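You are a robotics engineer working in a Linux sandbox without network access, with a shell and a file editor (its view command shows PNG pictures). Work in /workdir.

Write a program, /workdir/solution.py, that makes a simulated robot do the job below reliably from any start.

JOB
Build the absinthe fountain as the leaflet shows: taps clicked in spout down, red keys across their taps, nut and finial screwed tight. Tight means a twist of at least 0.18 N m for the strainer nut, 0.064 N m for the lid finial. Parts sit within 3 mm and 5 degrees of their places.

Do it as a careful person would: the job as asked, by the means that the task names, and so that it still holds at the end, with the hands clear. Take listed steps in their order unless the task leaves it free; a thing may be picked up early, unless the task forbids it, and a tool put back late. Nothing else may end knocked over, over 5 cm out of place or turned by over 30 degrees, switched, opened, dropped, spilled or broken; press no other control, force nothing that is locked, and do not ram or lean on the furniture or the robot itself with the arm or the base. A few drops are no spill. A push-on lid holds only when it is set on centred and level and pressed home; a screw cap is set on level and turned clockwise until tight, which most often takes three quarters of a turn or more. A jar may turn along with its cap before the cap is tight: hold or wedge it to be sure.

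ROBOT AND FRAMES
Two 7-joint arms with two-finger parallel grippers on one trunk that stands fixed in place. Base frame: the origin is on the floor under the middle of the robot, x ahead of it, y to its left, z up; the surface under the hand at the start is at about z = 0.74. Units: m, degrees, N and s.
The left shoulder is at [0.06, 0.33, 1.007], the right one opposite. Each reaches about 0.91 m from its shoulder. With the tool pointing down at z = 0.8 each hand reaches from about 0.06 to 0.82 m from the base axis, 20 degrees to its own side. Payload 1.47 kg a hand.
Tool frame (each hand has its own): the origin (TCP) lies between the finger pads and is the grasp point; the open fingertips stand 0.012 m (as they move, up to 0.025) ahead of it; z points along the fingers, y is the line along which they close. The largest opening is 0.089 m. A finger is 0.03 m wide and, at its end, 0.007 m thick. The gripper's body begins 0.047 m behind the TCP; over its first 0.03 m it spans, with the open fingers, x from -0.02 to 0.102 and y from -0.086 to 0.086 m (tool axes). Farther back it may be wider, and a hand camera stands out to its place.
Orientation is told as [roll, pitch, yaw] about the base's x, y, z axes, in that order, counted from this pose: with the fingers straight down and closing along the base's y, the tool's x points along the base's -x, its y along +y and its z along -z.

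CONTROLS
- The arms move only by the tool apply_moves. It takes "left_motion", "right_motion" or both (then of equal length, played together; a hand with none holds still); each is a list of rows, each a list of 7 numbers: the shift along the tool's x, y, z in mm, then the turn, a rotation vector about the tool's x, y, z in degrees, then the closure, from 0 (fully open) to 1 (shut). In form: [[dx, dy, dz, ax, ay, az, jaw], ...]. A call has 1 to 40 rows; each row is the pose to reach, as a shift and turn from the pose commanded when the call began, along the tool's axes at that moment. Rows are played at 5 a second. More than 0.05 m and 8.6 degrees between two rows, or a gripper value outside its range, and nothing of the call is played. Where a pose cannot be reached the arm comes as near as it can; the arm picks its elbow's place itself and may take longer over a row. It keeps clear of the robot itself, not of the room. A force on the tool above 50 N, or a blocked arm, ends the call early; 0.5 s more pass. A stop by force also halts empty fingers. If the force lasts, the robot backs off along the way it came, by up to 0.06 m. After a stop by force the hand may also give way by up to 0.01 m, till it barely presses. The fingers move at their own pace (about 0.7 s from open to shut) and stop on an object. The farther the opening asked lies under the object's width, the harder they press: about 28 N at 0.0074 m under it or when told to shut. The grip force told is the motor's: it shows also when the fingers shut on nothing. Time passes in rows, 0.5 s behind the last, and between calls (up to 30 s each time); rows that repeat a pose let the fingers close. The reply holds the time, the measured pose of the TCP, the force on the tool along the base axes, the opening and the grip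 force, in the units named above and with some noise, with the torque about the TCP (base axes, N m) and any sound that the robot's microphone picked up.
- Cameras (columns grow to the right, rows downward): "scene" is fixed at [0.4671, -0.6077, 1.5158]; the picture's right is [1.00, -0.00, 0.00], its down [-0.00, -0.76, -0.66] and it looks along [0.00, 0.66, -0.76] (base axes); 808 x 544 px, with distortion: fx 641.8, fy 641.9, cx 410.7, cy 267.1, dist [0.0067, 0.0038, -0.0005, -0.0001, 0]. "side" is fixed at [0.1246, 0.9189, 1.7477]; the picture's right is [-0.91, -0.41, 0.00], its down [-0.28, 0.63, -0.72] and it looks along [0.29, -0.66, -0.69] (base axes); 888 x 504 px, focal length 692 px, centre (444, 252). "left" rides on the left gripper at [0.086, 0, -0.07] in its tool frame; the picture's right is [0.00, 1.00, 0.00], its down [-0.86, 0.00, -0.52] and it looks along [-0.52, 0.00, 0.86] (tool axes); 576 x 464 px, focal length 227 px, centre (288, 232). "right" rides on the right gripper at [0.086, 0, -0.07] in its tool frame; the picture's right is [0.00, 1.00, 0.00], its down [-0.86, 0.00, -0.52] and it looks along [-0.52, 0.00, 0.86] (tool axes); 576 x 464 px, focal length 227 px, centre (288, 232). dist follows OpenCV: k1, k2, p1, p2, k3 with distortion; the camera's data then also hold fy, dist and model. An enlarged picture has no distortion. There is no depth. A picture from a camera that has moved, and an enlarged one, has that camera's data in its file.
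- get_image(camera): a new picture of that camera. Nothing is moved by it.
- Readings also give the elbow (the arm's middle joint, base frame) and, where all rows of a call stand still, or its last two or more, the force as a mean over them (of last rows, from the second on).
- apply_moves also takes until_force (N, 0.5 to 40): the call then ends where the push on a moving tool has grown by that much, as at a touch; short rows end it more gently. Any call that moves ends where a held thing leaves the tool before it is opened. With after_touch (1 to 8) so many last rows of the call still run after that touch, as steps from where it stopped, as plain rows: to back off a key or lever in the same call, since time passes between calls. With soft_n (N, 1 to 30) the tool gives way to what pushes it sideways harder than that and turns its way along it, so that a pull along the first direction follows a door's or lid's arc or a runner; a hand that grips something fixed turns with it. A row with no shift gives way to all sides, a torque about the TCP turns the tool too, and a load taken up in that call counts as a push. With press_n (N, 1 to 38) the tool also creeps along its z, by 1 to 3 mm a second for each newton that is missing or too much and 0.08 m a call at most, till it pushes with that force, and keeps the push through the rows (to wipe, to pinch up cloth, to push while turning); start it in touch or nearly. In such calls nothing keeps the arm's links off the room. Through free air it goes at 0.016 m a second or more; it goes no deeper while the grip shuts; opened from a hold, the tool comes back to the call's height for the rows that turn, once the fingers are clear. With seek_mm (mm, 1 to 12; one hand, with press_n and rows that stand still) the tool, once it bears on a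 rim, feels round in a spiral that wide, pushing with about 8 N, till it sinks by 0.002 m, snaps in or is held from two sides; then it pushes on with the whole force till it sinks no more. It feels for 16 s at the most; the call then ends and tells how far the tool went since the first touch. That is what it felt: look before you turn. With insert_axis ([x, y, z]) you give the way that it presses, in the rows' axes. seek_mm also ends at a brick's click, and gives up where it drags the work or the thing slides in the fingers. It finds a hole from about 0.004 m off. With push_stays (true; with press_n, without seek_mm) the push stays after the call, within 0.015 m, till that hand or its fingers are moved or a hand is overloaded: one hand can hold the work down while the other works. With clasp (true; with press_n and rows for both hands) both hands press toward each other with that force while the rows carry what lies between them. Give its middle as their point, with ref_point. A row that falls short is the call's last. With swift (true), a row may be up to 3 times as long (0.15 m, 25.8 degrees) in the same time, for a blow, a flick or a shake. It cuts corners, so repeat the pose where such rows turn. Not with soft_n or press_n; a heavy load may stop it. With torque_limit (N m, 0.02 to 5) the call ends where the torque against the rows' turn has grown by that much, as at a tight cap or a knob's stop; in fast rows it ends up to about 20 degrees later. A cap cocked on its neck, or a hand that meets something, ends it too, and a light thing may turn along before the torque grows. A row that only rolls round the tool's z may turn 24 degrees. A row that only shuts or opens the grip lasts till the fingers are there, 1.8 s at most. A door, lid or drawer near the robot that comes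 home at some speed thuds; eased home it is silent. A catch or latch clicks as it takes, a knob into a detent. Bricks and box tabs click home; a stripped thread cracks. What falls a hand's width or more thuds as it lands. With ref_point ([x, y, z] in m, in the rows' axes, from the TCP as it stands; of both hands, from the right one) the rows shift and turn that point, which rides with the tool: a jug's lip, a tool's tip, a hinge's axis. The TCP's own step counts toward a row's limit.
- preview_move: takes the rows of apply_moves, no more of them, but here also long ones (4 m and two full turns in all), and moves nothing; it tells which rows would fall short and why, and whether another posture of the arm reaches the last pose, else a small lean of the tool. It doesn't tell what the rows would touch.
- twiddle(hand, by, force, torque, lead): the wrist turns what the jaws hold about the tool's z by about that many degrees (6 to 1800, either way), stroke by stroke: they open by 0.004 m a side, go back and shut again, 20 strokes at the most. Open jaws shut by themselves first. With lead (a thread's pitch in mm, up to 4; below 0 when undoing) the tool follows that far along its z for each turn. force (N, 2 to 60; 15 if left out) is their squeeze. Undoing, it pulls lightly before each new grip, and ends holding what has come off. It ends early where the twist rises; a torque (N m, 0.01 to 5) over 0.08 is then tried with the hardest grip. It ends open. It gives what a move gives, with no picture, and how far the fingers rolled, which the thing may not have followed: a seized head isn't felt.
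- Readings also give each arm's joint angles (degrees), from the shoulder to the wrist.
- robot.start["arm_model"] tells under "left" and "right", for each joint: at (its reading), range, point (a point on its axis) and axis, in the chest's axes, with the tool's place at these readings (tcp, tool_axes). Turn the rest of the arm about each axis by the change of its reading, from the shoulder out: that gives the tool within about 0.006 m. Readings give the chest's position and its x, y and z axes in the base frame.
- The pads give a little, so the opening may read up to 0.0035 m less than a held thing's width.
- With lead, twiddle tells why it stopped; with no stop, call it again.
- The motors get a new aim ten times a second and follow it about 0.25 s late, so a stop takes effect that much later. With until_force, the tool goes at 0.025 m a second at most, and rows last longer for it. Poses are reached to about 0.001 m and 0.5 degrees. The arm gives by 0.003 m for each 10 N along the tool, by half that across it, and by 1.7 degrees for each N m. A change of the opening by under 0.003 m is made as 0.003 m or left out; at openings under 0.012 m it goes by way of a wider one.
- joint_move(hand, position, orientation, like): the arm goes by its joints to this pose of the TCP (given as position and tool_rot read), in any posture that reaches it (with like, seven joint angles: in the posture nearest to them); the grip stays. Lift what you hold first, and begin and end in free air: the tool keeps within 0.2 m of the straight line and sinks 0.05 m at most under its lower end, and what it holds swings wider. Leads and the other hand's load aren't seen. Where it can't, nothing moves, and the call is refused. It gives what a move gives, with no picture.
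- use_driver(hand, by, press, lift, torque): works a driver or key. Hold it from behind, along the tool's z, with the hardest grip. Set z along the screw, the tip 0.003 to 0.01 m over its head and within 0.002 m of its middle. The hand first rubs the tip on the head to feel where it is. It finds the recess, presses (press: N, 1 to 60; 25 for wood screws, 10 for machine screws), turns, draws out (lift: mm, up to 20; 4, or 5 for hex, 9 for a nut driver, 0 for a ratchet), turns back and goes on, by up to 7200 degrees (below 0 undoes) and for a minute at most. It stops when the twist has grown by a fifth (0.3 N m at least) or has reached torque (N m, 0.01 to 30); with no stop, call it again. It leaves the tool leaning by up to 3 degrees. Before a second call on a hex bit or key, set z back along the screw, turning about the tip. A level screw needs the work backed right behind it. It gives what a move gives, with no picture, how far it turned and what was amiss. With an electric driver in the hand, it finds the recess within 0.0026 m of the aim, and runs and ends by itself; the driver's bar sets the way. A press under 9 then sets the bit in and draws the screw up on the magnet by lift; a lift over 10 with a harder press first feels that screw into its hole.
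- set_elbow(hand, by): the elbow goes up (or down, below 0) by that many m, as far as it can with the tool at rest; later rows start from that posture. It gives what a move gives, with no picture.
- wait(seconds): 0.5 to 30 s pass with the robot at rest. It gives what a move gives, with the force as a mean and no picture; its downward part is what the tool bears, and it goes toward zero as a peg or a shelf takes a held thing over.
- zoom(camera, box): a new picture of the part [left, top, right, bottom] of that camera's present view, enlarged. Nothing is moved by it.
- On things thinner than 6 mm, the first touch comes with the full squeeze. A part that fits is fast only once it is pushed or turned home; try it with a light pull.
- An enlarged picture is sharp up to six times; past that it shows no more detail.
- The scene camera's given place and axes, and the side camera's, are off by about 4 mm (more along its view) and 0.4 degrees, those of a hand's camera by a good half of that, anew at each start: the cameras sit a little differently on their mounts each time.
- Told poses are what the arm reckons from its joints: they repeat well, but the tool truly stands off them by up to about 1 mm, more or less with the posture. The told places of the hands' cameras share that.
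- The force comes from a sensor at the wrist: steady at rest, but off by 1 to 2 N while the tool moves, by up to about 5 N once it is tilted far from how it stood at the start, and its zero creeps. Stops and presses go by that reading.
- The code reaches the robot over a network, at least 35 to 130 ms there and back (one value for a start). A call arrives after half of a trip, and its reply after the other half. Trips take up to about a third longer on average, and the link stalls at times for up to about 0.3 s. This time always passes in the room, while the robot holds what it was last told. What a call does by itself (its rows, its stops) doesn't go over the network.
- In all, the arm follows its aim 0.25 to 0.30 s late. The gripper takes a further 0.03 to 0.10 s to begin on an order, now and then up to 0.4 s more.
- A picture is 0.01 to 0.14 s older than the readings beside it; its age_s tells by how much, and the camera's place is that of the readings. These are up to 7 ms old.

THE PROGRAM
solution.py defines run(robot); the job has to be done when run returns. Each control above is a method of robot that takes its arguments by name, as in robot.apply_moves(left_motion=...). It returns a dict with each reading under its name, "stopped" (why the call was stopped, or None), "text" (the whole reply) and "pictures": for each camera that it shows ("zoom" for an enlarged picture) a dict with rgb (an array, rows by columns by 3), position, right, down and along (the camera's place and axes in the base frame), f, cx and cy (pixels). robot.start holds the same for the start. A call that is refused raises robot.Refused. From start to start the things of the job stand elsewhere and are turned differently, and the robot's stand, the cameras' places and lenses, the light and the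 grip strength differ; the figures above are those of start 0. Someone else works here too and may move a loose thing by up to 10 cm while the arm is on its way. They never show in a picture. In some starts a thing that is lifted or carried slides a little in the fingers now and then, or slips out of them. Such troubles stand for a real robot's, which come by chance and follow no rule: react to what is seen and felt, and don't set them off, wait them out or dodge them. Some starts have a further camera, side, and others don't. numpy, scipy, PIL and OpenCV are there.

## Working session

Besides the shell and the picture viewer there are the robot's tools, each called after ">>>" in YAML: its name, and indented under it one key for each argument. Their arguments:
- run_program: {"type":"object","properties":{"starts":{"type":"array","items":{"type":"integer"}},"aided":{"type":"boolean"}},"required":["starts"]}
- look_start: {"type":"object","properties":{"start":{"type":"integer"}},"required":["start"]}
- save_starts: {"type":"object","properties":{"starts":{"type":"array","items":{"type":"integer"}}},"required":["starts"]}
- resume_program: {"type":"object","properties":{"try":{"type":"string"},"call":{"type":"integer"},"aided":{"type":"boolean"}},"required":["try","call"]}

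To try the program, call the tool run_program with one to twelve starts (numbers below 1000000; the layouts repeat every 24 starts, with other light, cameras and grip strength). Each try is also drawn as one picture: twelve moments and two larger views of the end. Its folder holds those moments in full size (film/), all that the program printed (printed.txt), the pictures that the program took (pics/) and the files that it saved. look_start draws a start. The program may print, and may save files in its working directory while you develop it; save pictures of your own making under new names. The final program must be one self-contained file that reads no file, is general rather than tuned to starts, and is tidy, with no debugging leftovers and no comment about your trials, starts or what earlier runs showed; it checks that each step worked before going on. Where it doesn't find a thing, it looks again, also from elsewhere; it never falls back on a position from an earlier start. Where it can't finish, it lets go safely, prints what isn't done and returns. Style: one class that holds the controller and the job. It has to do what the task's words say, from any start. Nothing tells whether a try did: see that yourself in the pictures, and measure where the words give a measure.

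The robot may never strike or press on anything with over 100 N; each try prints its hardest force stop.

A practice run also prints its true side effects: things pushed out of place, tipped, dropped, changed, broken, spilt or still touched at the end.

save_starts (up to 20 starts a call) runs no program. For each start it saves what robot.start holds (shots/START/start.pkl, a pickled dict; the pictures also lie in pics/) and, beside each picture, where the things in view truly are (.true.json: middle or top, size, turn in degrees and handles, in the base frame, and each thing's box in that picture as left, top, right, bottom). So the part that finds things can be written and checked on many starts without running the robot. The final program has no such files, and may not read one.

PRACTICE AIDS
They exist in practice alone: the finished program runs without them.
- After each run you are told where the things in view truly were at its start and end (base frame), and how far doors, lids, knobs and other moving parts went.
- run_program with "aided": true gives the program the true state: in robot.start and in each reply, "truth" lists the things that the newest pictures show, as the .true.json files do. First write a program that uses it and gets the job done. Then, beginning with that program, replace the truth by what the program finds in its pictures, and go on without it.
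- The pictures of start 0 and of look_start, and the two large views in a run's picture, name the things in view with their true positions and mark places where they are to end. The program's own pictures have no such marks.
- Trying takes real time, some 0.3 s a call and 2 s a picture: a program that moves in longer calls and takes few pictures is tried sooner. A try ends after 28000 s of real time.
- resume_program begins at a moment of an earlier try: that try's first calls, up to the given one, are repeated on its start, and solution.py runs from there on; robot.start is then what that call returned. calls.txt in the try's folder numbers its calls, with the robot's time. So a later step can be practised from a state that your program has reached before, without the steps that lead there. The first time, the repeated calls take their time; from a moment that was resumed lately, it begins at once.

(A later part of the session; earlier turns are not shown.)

View /workdir/runs/080_start76/film.png

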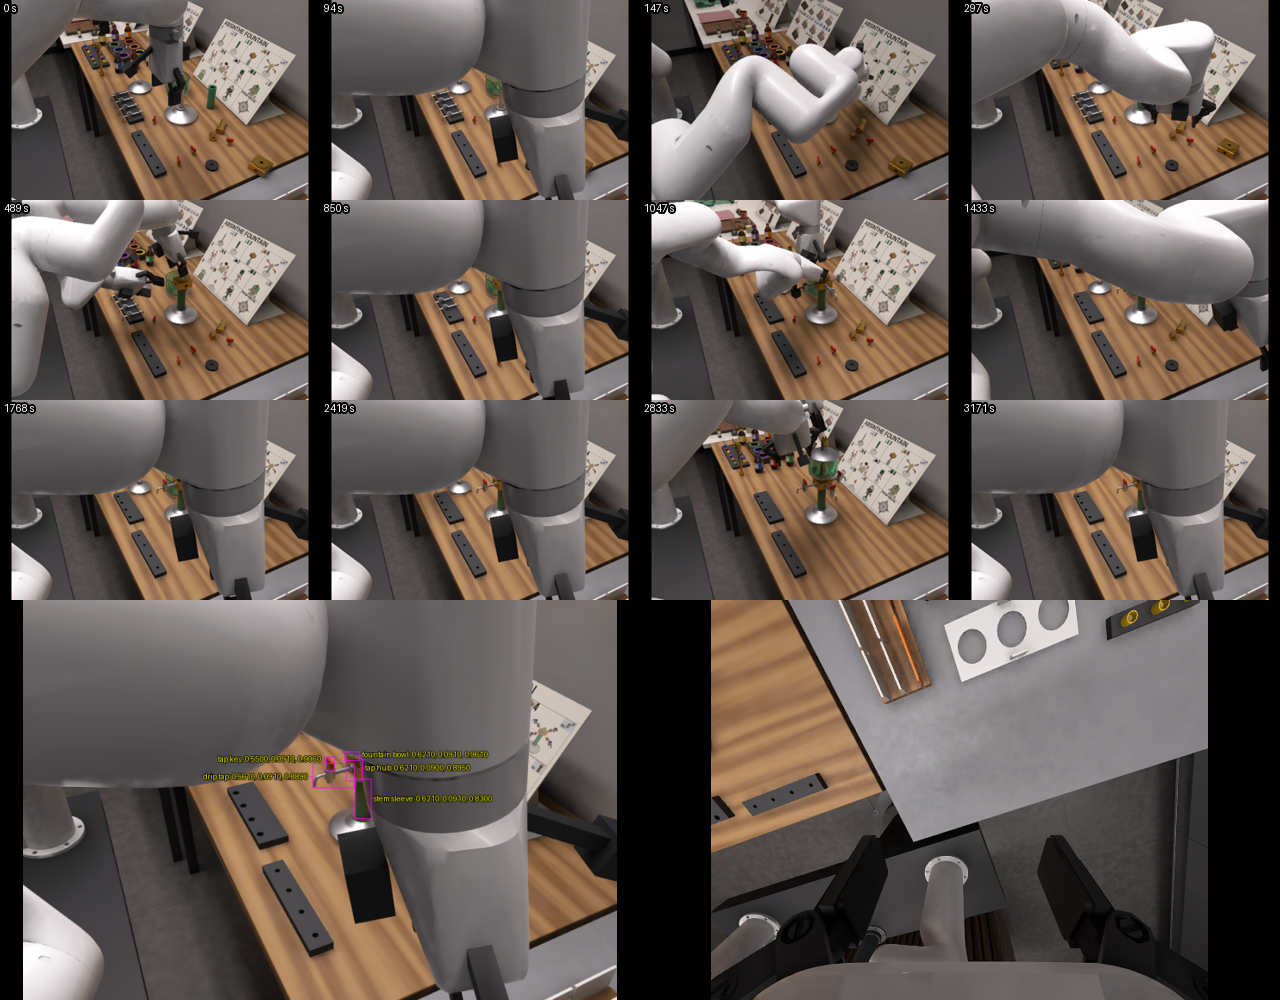

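```bash
cd /workdir; cp solution.py bak/solution_080.py; ls runs/080_start76 runs/080_start76/film | head -40
```

```text
runs/080_start76:
calls.txt
film
film.png
pics
printed.txt
solution.py

runs/080_start76/film:
00_0s.png
01_94s.png
02_147s.png
03_297s.png
04_489s.png
05_850s.png
06_1047s.png
07_1433s.png
08_1768s.png
09_2419s.png
10_2833s.png
11_3171s.png
```

>>> run_program:
  starts: [82,83,84,85,86,99]

```text
start 82: the program ran to its end; ended at 2964 s after 1531 calls; force stops 0; side effects: none; picture: runs/081_start82/film.png
truly, at the start (base frame, m): stem sleeve middle [0.665, -0.233, 0.79], turned 178.0 degrees; tap hub middle [0.537, -0.153, 0.755], turned 162.0 degrees; tap key middle [0.618, -0.143, 0.756], turned 90.0 degrees; tap key middle [0.364, -0.214, 0.756], turned 67.0 degrees; tap key middle [0.625, -0.243, 0.756], turned -90.0 degrees; tap key middle [0.376, -0.149, 0.756], turned 12.0 degrees; bowl seal middle [0.531, -0.239, 0.744], turned -26.0 degrees; fountain bowl middle [0.733, 0.17, 0.782], turned 5.0 degrees; fountain lid middle [0.568, 0.182, 0.765], turned 53.0 degrees; drip tap middle [0.426, 0.16, 0.761], turned -89.0 degrees; drip tap middle [0.427, 0.108, 0.761], turned -89.0 degrees; drip tap middle [0.427, 0.056, 0.761], turned -89.0 degrees; drip tap middle [0.428, 0.004, 0.761], turned -89.0 degrees; strainer nut middle [0.508, -0.063, 0.752], turned -93.0 degrees; lid finial middle [0.517, 0.054, 0.751], turned 69.0 degrees; tap holder middle [0.433, 0.082, 0.748], turned -89.0 degrees
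truly, at the end (base frame, m): stem sleeve middle [0.622, -0.006, 0.83], turned -162.0 degrees; tap hub middle [0.622, -0.006, 0.895], turned 3.0 degrees; tap key middle [0.693, -0.003, 0.906], turned 93.0 degrees; tap key middle [0.619, 0.065, 0.906], turned -177.0 degrees; tap key middle [0.551, -0.009, 0.906], turned -86.0 degrees; tap key middle [0.625, -0.077, 0.906], turned -178.0 degrees; bowl seal middle [0.623, -0.006, 0.914], turned -10.0 degrees; fountain bowl middle [0.622, -0.006, 0.961], turned -26.0 degrees; fountain lid middle [0.624, -0.007, 1.022], turned -52.0 degrees; drip tap middle [0.619, 0.053, 0.889], turned -177.0 degrees; drip tap middle [0.625, -0.066, 0.889], turned 3.0 degrees; drip tap middle [0.563, -0.009, 0.889], turned -87.0 degrees; drip tap middle [0.681, -0.004, 0.889], turned 93.0 degrees; strainer nut middle [0.622, -0.007, 0.957], turned -52.0 degrees; lid finial middle [0.624, -0.007, 1.053], turned 109.0 degrees; carrying post middle [0.42, 0.435, 0.825], turned 90.0 degrees
188 s: the sleeve has slid in the fingers
521 s: the sleeve sits: 0.4 mm, 0.0 degrees
649 s: the hub sits: 1.0 mm, 0.3 degrees
819 s: the tap sits: 2.0 mm, 1.0 degrees
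971 s: the tap sits: 1.1 mm, 0.8 degrees
1122 s: the tap sits: 1.0 mm, 0.1 degrees
1246 s: the tap sits: 0.6 mm, 0.3 degrees
1342 s: the hub is in the middle of its play
1466 s: the key sits: 0.8 mm, 0.6 degrees
1564 s: the key sits: 0.5 mm, 0.4 degrees
1660 s: the key sits: 0.9 mm, 0.4 degrees
1740 s: the key sits: 1.0 mm, 1.1 degrees
1831 s: the seal sits: 0.6 mm, 0.6 degrees
1941 s: the bowl sits: 0.8 mm, 0.2 degrees
2280 s: the nut is tight at 0.28 N m
2293 s: the nut sits: 0.9 mm, 0.8 degrees
2365 s: the key sits: 1.0 mm, 0.8 degrees
2390 s: the key sits: 0.3 mm, 0.5 degrees
2414 s: the key sits: 0.5 mm, 0.6 degrees
2438 s: the key sits: 0.3 mm, 1.0 degrees
2508 s: the lid sits: 0.8 mm, 0.1 degrees
2797 s: the finial is tight at 0.16 N m
2810 s: the finial sits: 0.4 mm, 0.3 degrees
2883 s: the key sits: 0.5 mm, 0.7 degrees
2909 s: the key sits: 0.4 mm, 0.5 degrees
2934 s: the key sits: 0.4 mm, 0.5 degrees
2957 s: the key sits: 0.2 mm, 0.8 degrees
2964 s: the fountain is built

start 83: the program ran to its end; ended at 3015 s after 1640 calls; force stops 0; side effects: none; picture: runs/081_start83/film.png
truly, at the start (base frame, m): stem sleeve middle [0.724, -0.057, 0.79], turned 130.0 degrees; tap hub middle [0.605, 0.018, 0.755], turned -93.0 degrees; tap key middle [0.586, -0.134, 0.756], turned -35.0 degrees; tap key middle [0.856, 0.015, 0.756], turned -76.0 degrees; tap key middle [0.638, -0.051, 0.756], turned -58.0 degrees; tap key middle [0.589, -0.091, 0.756], turned -122.0 degrees; bowl seal middle [0.59, -0.207, 0.744], turned -68.0 degrees; fountain bowl middle [0.815, 0.344, 0.782], turned 33.0 degrees; fountain lid middle [0.671, 0.283, 0.765], turned 94.0 degrees; drip tap middle [0.517, 0.28, 0.761], turned -87.0 degrees; drip tap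 middle [0.52, 0.228, 0.761], turned -87.0 degrees; drip tap middle [0.523, 0.176, 0.761], turned -87.0 degrees; drip tap middle [0.526, 0.124, 0.761], turned -87.0 degrees; strainer nut middle [0.795, -0.148, 0.752], turned 115.0 degrees; lid finial middle [0.685, -0.141, 0.751], turned -2.0 degrees; tap holder middle [0.527, 0.202, 0.748], turned -87.0 degrees
truly, at the end (base frame, m): stem sleeve middle [0.688, 0.089, 0.83], turned 139.0 degrees; tap hub middle [0.687, 0.089, 0.895], turned -93.0 degrees; tap key middle [0.683, 0.018, 0.906], turned -4.0 degrees; tap key middle [0.616, 0.092, 0.906], turned -93.0 degrees; tap key middle [0.691, 0.16, 0.906], turned 177.0 degrees; tap key middle [0.758, 0.085, 0.906], turned -92.0 degrees; bowl seal middle [0.687, 0.088, 0.914], turned -55.0 degrees; fountain bowl middle [0.687, 0.089, 0.961], turned -8.0 degrees; fountain lid middle [0.688, 0.089, 1.022], turned 46.0 degrees; drip tap middle [0.628, 0.092, 0.889], turned -93.0 degrees; drip tap middle [0.69, 0.148, 0.889], turned 177.0 degrees; drip tap middle [0.746, 0.086, 0.889], turned 87.0 degrees; drip tap middle [0.684, 0.029, 0.889], turned -3.0 degrees; strainer nut middle [0.687, 0.089, 0.957], turned 179.0 degrees; lid finial middle [0.688, 0.089, 1.053], turned -138.0 degrees; carrying post middle [0.52, 0.535, 0.825], turned 90.0 degrees
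348 s: the sleeve sits: 0.5 mm, 0.2 degrees
452 s: the hub sits: 2.5 mm, 0.3 degrees
624 s: the tap sits: 1.6 mm, 0.6 degrees
766 s: the tap sits: 1.2 mm, 0.1 degrees
893 s: the tap sits: 0.9 mm, 0.2 degrees
1017 s: the tap sits: 0.6 mm, 1.0 degrees
1071 s: the hub doesn't turn freely
1347 s: the hub is in the middle of its play
1454 s: the key sits: 1.3 mm, 3.2 degrees
1537 s: the key sits: 0.5 mm, 1.2 degrees
1617 s: the key sits: 0.5 mm, 0.4 degrees
1695 s: the key sits: 0.6 mm, 0.6 degrees
1767 s: the seal sits: 0.3 mm, 0.2 degrees
1838 s: the bowl sits: 0.6 mm, 0.1 degrees
1885 s: the right hand closed to 30 mm instead of 25.6
2347 s: the nut is tight at 0.32 N m
2373 s: the nut sits: 1.2 mm, 0.4 degrees
2447 s: the key sits: 0.3 mm, 0.1 degrees
2470 s: the key sits: 0.7 mm, 1.2 degrees
2493 s: the key sits: 0.5 mm, 0.6 degrees
2515 s: the key sits: 0.5 mm, 0.9 degrees
2583 s: the lid sits: 0.8 mm, 0.2 degrees
2830 s: the finial is tight at 0.12 N m
2844 s: the finial sits: 0.4 mm, 0.5 degrees
2922 s: the key sits: 0.3 mm, 0.1 degrees
2948 s: the key sits: 0.5 mm, 0.9 degrees
2975 s: the key sits: 0.4 mm, 0.8 degrees
3003 s: the key sits: 0.3 mm, 0.3 degrees
3015 s: the fountain is built

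start 84: the program ran to its end; ended at 3172 s after 1675 calls; force stops 0; side effects: none; picture: runs/081_start84/film.png
truly, at the start (base frame, m): stem sleeve middle [0.766, -0.165, 0.79], turned -176.0 degrees; tap hub middle [0.626, -0.105, 0.755], turned -164.0 degrees; tap key middle [0.825, 0.039, 0.756], turned 179.0 degrees; tap key middle [0.85, -0.219, 0.756], turned -57.0 degrees; tap key middle [0.487, -0.273, 0.756], turned -137.0 degrees; tap key middle [0.567, 0.059, 0.756], turned -1.0 degrees; bowl seal middle [0.564, -0.192, 0.744], turned 11.0 degrees; fountain bowl middle [0.739, 0.219, 0.782], turned 150.0 degrees; fountain lid middle [0.596, 0.283, 0.765], turned 92.0 degrees; drip tap middle [0.479, 0.232, 0.761], turned -95.0 degrees; drip tap middle [0.474, 0.18, 0.761], turned -95.0 degrees; drip tap middle [0.47, 0.129, 0.761], turned -95.0 degrees; drip tap middle [0.465, 0.077, 0.761], turned -95.0 degrees; strainer nut middle [0.631, -0.244, 0.752], turned 93.0 degrees; lid finial middle [0.767, 0.087, 0.751], turned 113.0 degrees; tap holder middle [0.478, 0.154, 0.748], turned -95.0 degrees
truly, at the end (base frame, m): stem sleeve middle [0.671, 0.04, 0.83], turned 163.0 degrees; tap hub middle [0.671, 0.04, 0.895], turned -180.0 degrees; tap key middle [0.672, -0.031, 0.906], turned 0.0 degrees; tap key middle [0.742, 0.04, 0.906], turned -89.0 degrees; tap key middle [0.6, 0.039, 0.906], turned 91.0 degrees; tap key middle [0.671, 0.111, 0.906], turned 1.0 degrees; bowl seal middle [0.67, 0.04, 0.914], turned 17.0 degrees; fountain bowl middle [0.671, 0.04, 0.961], turned 136.0 degrees; fountain lid middle [0.672, 0.04, 1.022], turned 35.0 degrees; drip tap middle [0.67, 0.099, 0.889], turned -180.0 degrees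; drip tap middle [0.611, 0.04, 0.889], turned -90.0 degrees; drip tap middle [0.671, -0.019, 0.889], turned 0.0 degrees; drip tap middle [0.73, 0.04, 0.889], turned 90.0 degrees; strainer nut middle [0.67, 0.04, 0.957], turned 105.0 degrees; lid finial middle [0.672, 0.04, 1.053], turned -97.0 degrees; carrying post middle [0.47, 0.485, 0.825], turned 90.0 degrees
151 s: the key isn't seen in the hand as it should be
413 s: the sleeve sits: 0.8 mm, 0.1 degrees
476 s: the hub isn't where it was
686 s: the hub sits: 1.3 mm, 0.1 degrees
852 s: the tap sits: 1.6 mm, 0.5 degrees
1013 s: the tap is off its seat: 4.7 mm, 0.2 degrees
1040 s: the tap sits: 0.7 mm, 0.3 degrees
1161 s: the tap sits: 1.1 mm, 0.4 degrees
1278 s: the tap sits: 0.8 mm, 0.5 degrees
1374 s: the hub is in the middle of its play
1483 s: the key sits: 1.1 mm, 0.1 degrees
1552 s: the key sits: 0.7 mm, 0.3 degrees
1632 s: the key sits: 0.6 mm, 0.8 degrees
1717 s: the key sits: 1.2 mm, 0.2 degrees
1793 s: the seal sits: 0.7 mm, 0.2 degrees
1870 s: the bowl sits: 0.7 mm, 0.0 degrees
2234 s: the nut is tight at 0.41 N m
2248 s: the nut sits: 0.6 mm, 0.5 degrees
2322 s: the key sits: 1.2 mm, 0.4 degrees
2348 s: the key sits: 0.2 mm, 0.4 degrees
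2372 s: the key sits: 0.4 mm, 1.2 degrees
2399 s: the key sits: 0.9 mm, 1.6 degrees
2474 s: the lid sits: 2.2 mm, 0.2 degrees
2614 s: the finial isn't where it was
2975 s: the finial is tight at 0.12 N m
2996 s: the finial sits: 0.4 mm, 0.6 degrees
3083 s: the key sits: 1.2 mm, 0.1 degrees
3110 s: the key sits: 0.4 mm, 0.9 degrees
3136 s: the key sits: 2.9 mm, 0.7 degrees
3161 s: the key sits: 0.4 mm, 0.6 degrees
3172 s: the fountain is built

start 85: the program ran to its end; ended at 2427 s after 1321 calls; force stops 0; side effects: none; picture: runs/081_start85/film.png
truly, at the start (base frame, m): stem sleeve middle [0.758, -0.362, 0.79], turned -139.0 degrees; tap hub middle [0.75, -0.127, 0.755], turned -100.0 degrees; tap key middle [0.361, -0.176, 0.756], turned 137.0 degrees; tap key middle [0.686, -0.166, 0.756], turned -154.0 degrees; tap key middle [0.522, -0.138, 0.756], turned -18.0 degrees; tap key middle [0.506, -0.176, 0.756], turned 158.0 degrees; bowl seal middle [0.482, -0.274, 0.744], turned 98.0 degrees; fountain bowl middle [0.712, 0.137, 0.782], turned -70.0 degrees; fountain lid middle [0.542, 0.268, 0.765], turned 178.0 degrees; drip tap middle [0.476, 0.127, 0.761], turned -100.0 degrees; drip tap middle [0.467, 0.076, 0.761], turned -100.0 degrees; drip tap middle [0.458, 0.024, 0.761], turned -100.0 degrees; drip tap middle [0.449, -0.027, 0.761], turned -100.0 degrees; strainer nut middle [0.623, -0.293, 0.752], turned -115.0 degrees; lid finial middle [0.437, -0.35, 0.751], turned -170.0 degrees; tap holder middle [0.468, 0.049, 0.748], turned -100.0 degrees
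truly, at the end (base frame, m): stem sleeve middle [0.621, -0.06, 0.83], turned -108.0 degrees; tap hub middle [0.621, -0.06, 0.895], turned -2.0 degrees; tap key middle [0.623, 0.011, 0.906], turned -2.0 degrees; tap key middle [0.692, -0.062, 0.906], turned 90.0 degrees; tap key middle [0.619, -0.131, 0.906], turned -2.0 degrees; tap key middle [0.549, -0.058, 0.906], turned -91.0 degrees; bowl seal middle [0.621, -0.061, 0.914], turned 160.0 degrees; fountain bowl middle [0.621, -0.06, 0.961], turned -84.0 degrees; fountain lid middle [0.621, -0.059, 1.022], turned 0.0 degrees; drip tap middle [0.622, -0.001, 0.889], turned 178.0 degrees; drip tap middle [0.619, -0.12, 0.889], turned -2.0 degrees; drip tap middle [0.561, -0.059, 0.889], turned -92.0 degrees; drip tap middle [0.68, -0.062, 0.889], turned 88.0 degrees; strainer nut middle [0.62, -0.061, 0.957], turned -69.0 degrees; lid finial middle [0.622, -0.059, 1.053], turned -155.0 degrees; carrying post middle [0.42, 0.385, 0.825], turned 90.0 degrees
205 s: the sleeve sits: 0.9 mm, 0.2 degrees
320 s: the hub sits: 1.4 mm, 0.3 degrees
474 s: the tap sits: 1.7 mm, 1.0 degrees
616 s: the tap sits: 1.1 mm, 0.2 degrees
747 s: the tap sits: 1.2 mm, 0.3 degrees
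880 s: the tap sits: 0.7 mm, 0.6 degrees
973 s: the hub is in the middle of its play
1082 s: the key sits: 0.6 mm, 1.8 degrees
1160 s: the key sits: 1.3 mm, 0.2 degrees
1230 s: the key sits: 0.2 mm, 0.4 degrees
1300 s: the key sits: 1.5 mm, 0.1 degrees
1392 s: the seal sits: 1.2 mm, 0.4 degrees
1484 s: the bowl sits: 1.0 mm, 0.3 degrees
1808 s: the nut is tight at 0.40 N m
1820 s: the nut sits: 0.5 mm, 0.8 degrees
1886 s: the key sits: 0.4 mm, 0.6 degrees
1908 s: the key sits: 0.3 mm, 0.5 degrees
1932 s: the key sits: 0.4 mm, 0.4 degrees
1951 s: the key sits: 0.3 mm, 1.8 degrees
2028 s: the lid sits: 0.8 mm, 0.3 degrees
2258 s: the finial is tight at 0.17 N m
2271 s: the finial sits: 0.3 mm, 0.1 degrees
2343 s: the key sits: 0.3 mm, 0.5 degrees
2371 s: the key sits: 0.4 mm, 0.4 degrees
2397 s: the key sits: 0.4 mm, 0.5 degrees
2418 s: the key sits: 0.4 mm, 1.6 degrees
2427 s: the fountain is built

start 86: the program ran to its end; ended at 2664 s after 1477 calls; force stops 0; side effects: none; picture: runs/081_start86/film.png
truly, at the start (base frame, m): stem sleeve middle [0.504, -0.295, 0.79], turned -77.0 degrees; tap hub middle [0.71, -0.179, 0.755], turned 173.0 degrees; tap key middle [0.796, 0.013, 0.756], turned 59.0 degrees; tap key middle [0.453, -0.006, 0.756], turned -118.0 degrees; tap key middle [0.603, -0.308, 0.756], turned -154.0 degrees; tap key middle [0.741, -0.324, 0.756], turned -161.0 degrees; bowl seal middle [0.653, -0.288, 0.744], turned -96.0 degrees; fountain bowl middle [0.742, 0.203, 0.782], turned -166.0 degrees; fountain lid middle [0.584, 0.179, 0.765], turned 90.0 degrees; drip tap middle [0.464, 0.231, 0.761], turned -88.0 degrees; drip tap middle [0.466, 0.179, 0.761], turned -88.0 degrees; drip tap middle [0.468, 0.127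, 0.761], turned -88.0 degrees; drip tap middle [0.47, 0.075, 0.761], turned -88.0 degrees; strainer nut middle [0.568, -0.159, 0.752], turned 67.0 degrees; lid finial middle [0.545, 0.032, 0.751], turned 136.0 degrees; key holder middle [0.47, -0.145, 0.748], turned -90.0 degrees
truly, at the end (base frame, m): stem sleeve middle [0.671, -0.01, 0.83], turned -51.0 degrees; tap hub middle [0.67, -0.009, 0.895], turned 179.0 degrees; tap key middle [0.742, -0.01, 0.906], turned 89.0 degrees; tap key middle [0.672, 0.062, 0.906], turned 180.0 degrees; tap key middle [0.669, -0.08, 0.906], turned -1.0 degrees; tap key middle [0.599, -0.008, 0.906], turned -90.0 degrees; bowl seal middle [0.671, -0.008, 0.914], turned -42.0 degrees; fountain bowl middle [0.671, -0.009, 0.961], turned 156.0 degrees; fountain lid middle [0.672, -0.009, 1.022], turned 61.0 degrees; drip tap middle [0.611, -0.008, 0.889], turned -91.0 degrees; drip tap middle [0.67, -0.069, 0.889], turned -1.0 degrees; drip tap middle [0.671, 0.05, 0.889], turned 179.0 degrees; drip tap middle [0.73, -0.01, 0.889], turned 89.0 degrees; strainer nut middle [0.67, -0.009, 0.957], turned -168.0 degrees; lid finial middle [0.672, -0.009, 1.053], turned -130.0 degrees; carrying post middle [0.47, 0.435, 0.825], turned 90.0 degrees
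202 s: the sleeve sits: 0.9 mm, 0.4 degrees
308 s: the hub sits: 2.2 mm, 0.3 degrees
474 s: the tap sits: 2.2 mm, 1.2 degrees
619 s: the tap sits: 0.4 mm, 0.5 degrees
750 s: the tap sits: 0.6 mm, 0.3 degrees
867 s: the tap sits: 0.8 mm, 0.5 degrees
960 s: the hub is in the middle of its play
1079 s: the key is off its seat: 0.2 mm, 4.6 degrees
1103 s: the key is off its seat: 0.4 mm, 4.5 degrees
1149 s: the key is off its seat: 0.9 mm, 2.4 degrees
1193 s: the key sits: 0.9 mm, 0.4 degrees
1268 s: the key sits: 0.9 mm, 0.8 degrees
1385 s: the key sits: 0.3 mm, 0.2 degrees
1462 s: the key sits: 0.4 mm, 0.3 degrees
1542 s: the seal sits: 0.8 mm, 0.4 degrees
1628 s: the bowl sits: 1.1 mm, 0.2 degrees
1982 s: the nut is tight at 0.24 N m
1996 s: the nut sits: 1.4 mm, 0.3 degrees
2068 s: the key sits: 1.0 mm, 0.5 degrees
2091 s: the key sits: 0.3 mm, 0.5 degrees
2112 s: the key sits: 0.6 mm, 0.7 degrees
2134 s: the key sits: 0.4 mm, 0.1 degrees
2209 s: the lid sits: 0.3 mm, 0.1 degrees
2471 s: the finial is tight at 0.15 N m
2486 s: the finial sits: 0.3 mm, 0.9 degrees
2557 s: the key sits: 1.0 mm, 0.5 degrees
2590 s: the key sits: 0.4 mm, 0.3 degrees
2623 s: the key sits: 0.4 mm, 0.2 degrees
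2653 s: the key sits: 0.5 mm, 0.5 degrees
2664 s: the fountain is built

start 99: the program ran to its end; ended at 3918 s after 1977 calls; force stops 0; side effects: none; picture: runs/081_start99/film.png
truly, at the start (base frame, m): stem sleeve middle [0.698, 0.091, 0.79], turned 7.0 degrees; tap hub middle [0.724, -0.171, 0.755], turned 164.0 degrees; tap key middle [0.376, -0.33, 0.756], turned 42.0 degrees; tap key middle [0.469, -0.325, 0.756], turned 162.0 degrees; tap key middle [0.5, -0.055, 0.756], turned 6.0 degrees; tap key middle [0.471, -0.204, 0.756], turned -47.0 degrees; bowl seal middle [0.769, -0.275, 0.744], turned 27.0 degrees; fountain bowl middle [0.71, 0.189, 0.782], turned 90.0 degrees; fountain lid middle [0.567, 0.194, 0.765], turned 78.0 degrees; drip tap middle [0.412, 0.195, 0.761], turned -86.0 degrees; drip tap middle [0.416, 0.143, 0.761], turned -86.0 degrees; drip tap middle [0.42, 0.091, 0.761], turned -86.0 degrees; drip tap middle [0.423, 0.04, 0.761], turned -86.0 degrees; strainer nut middle [0.578, -0.238, 0.752], turned -43.0 degrees; lid finial middle [0.494, -0.15, 0.751], turned 78.0 degrees; key holder middle [0.42, -0.145, 0.748], turned -90.0 degrees
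truly, at the end (base frame, m): stem sleeve middle [0.62, -0.009, 0.83], turned -54.0 degrees; tap hub middle [0.62, -0.009, 0.895], turned -178.0 degrees; tap key middle [0.691, -0.006, 0.906], turned -95.0 degrees; tap key middle [0.549, -0.011, 0.906], turned 92.0 degrees; tap key middle [0.617, 0.063, 0.906], turned 2.0 degrees; tap key middle [0.623, -0.08, 0.906], turned -178.0 degrees; bowl seal middle [0.621, -0.009, 0.914], turned 6.0 degrees; fountain bowl middle [0.621, -0.008, 0.961], turned 45.0 degrees; fountain lid middle [0.622, -0.009, 1.022], turned 30.0 degrees; drip tap middle [0.679, -0.006, 0.889], turned 92.0 degrees; drip tap middle [0.561, -0.011, 0.889], turned -88.0 degrees; drip tap middle [0.623, -0.068, 0.889], turned 2.0 degrees; drip tap middle [0.618, 0.051, 0.889], turned -178.0 degrees; strainer nut middle [0.62, -0.008, 0.957], turned 132.0 degrees; lid finial middle [0.622, -0.009, 1.053], turned -166.0 degrees; carrying post middle [0.42, 0.435, 0.825], turned 90.0 degrees
182 s: the sleeve has slid in the fingers
527 s: the sleeve sits: 0.9 mm, 0.4 degrees
637 s: the hub sits: 1.0 mm, 0.3 degrees
797 s: the tap sits: 1.2 mm, 0.5 degrees
925 s: the tap sits: 0.9 mm, 0.1 degrees
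1064 s: the tap sits: 1.3 mm, 0.5 degrees
1197 s: the tap sits: 0.5 mm, 1.3 degrees
1285 s: the hub is in the middle of its play
1396 s: the key sits: 1.1 mm, 0.4 degrees
1473 s: the key is off its seat: 1.3 mm, 2.3 degrees
1493 s: the key sits: 0.2 mm, 0.7 degrees
1571 s: the key sits: 0.7 mm, 0.6 degrees
1601 s: the key slipped out of the right hand
1785 s: the key sits: 0.8 mm, 0.4 degrees
1857 s: the seal sits: 0.9 mm, 0.5 degrees
1969 s: the bowl sits: 0.9 mm, 0.4 degrees
2328 s: the nut is tight at 0.28 N m
2342 s: the nut sits: 1.0 mm, 1.3 degrees
2415 s: the key sits: 0.7 mm, 1.1 degrees
2439 s: the key sits: 0.3 mm, 2.8 degrees
2458 s: the key sits: 0.4 mm, 1.8 degrees
2479 s: the key sits: 0.4 mm, 0.2 degrees
2546 s: the lid sits: 0.4 mm, 0.4 degrees
2806 s: the finial is tight at 0.13 N m
2819 s: the finial sits: 0.4 mm, 0.3 degrees
2895 s: the key is off its seat: 2.3 mm, 7.0 degrees
2941 s: the key sits: 0.9 mm, 0.3 degrees
2968 s: the key is off its seat: 0.8 mm, 10.7 degrees
3016 s: the key sits: 0.5 mm, 0.6 degrees
3040 s: the key is off its seat: 0.6 mm, 13.8 degrees
3083 s: the key sits: 0.7 mm, 0.9 degrees
3102 s: the key is off its seat: 0.4 mm, 6.9 degrees
3110 s: no hand can get at the key
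3233 s: the key is off its seat: 0.5 mm, 7.4 degrees
3242 s: no hand can get at the key
3370 s: the key is off its seat: 0.4 mm, 7.1 degrees
3380 s: no hand can get at the key
3505 s: the key is off its seat: 0.5 mm, 7.1 degrees
3513 s: no hand can get at the key
3636 s: the key is off its seat: 2.5 mm, 7.5 degrees
3646 s: no hand can get at the key
3757 s: the key is off its seat: 0.6 mm, 7.7 degrees
3766 s: no hand can get at the key
3902 s: the key is off its seat: 0.2 mm, 7.2 degrees
3913 s: no hand can get at the key
3918 s: not done: key
```

```bash
cd /workdir; cmp solution.py runs/081_start99/solution.py && cmp solution.py runs/080_start76/solution.py && echo "same file as in all 12 tries"; python3 -m py_compile solution.py && echo compiles; grep -c "open(\|pickle\|truth" solution.py; grep -h "tight at" runs/08[01]_*/printed.txt | awk '{print $4,$8}' | sort | awk '{if(!($1 in a))a[$1]=$2; b[$1]=$2} END{for(k in a)print k,a[k],b[k]}'; grep "slipped\|has slid\|isn't seen\|closed to\|short of" runs/08[01]_*/printed.txt
```

```text
same file as in all 12 tries
compiles
0
finial 0.12 0.17
nut 0.24 0.41
runs/080_start76/printed.txt:1410 s: the key slipped out of the left hand
runs/080_start76/printed.txt:2397 s: the lid slipped out of the left hand
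runs/080_start76/printed.txt:2603 s: the finial slipped out of the right hand
runs/080_start78/printed.txt:448 s: the hub stops 8 mm short of its seat
runs/080_start79/printed.txt:242 s: the sleeve has slid in the fingers
runs/081_start82/printed.txt:188 s: the sleeve has slid in the fingers
runs/081_start83/printed.txt:1885 s: the right hand closed to 30 mm instead of 25.6
runs/081_start84/printed.txt:151 s: the key isn't seen in the hand as it should be
runs/081_start99/printed.txt:182 s: the sleeve has slid in the fingers
runs/081_start99/printed.txt:1601 s: the key slipped out of the right hand
```

View /workdir/runs/081_start99/film.png

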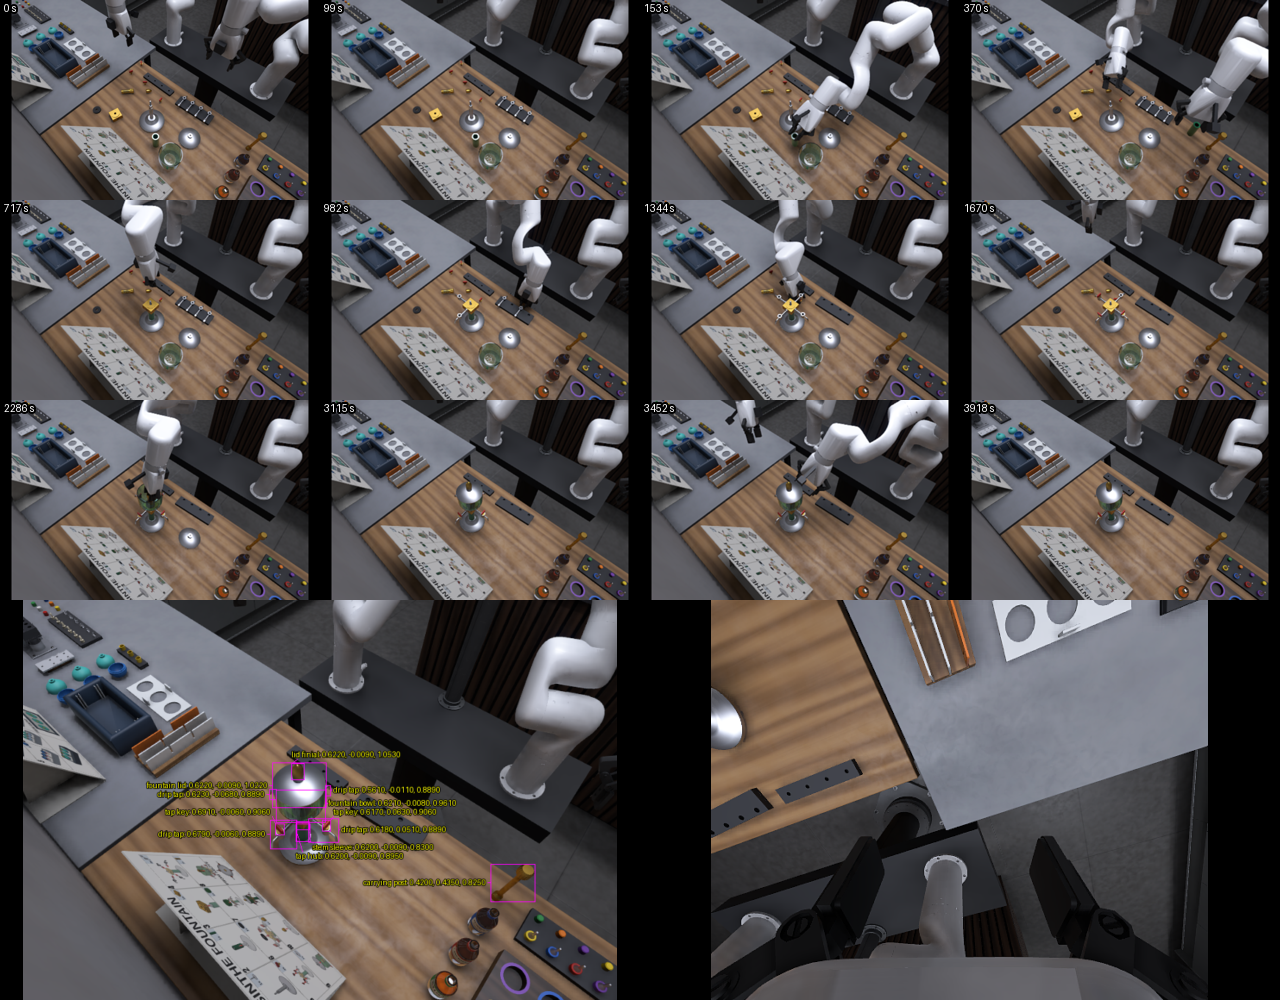

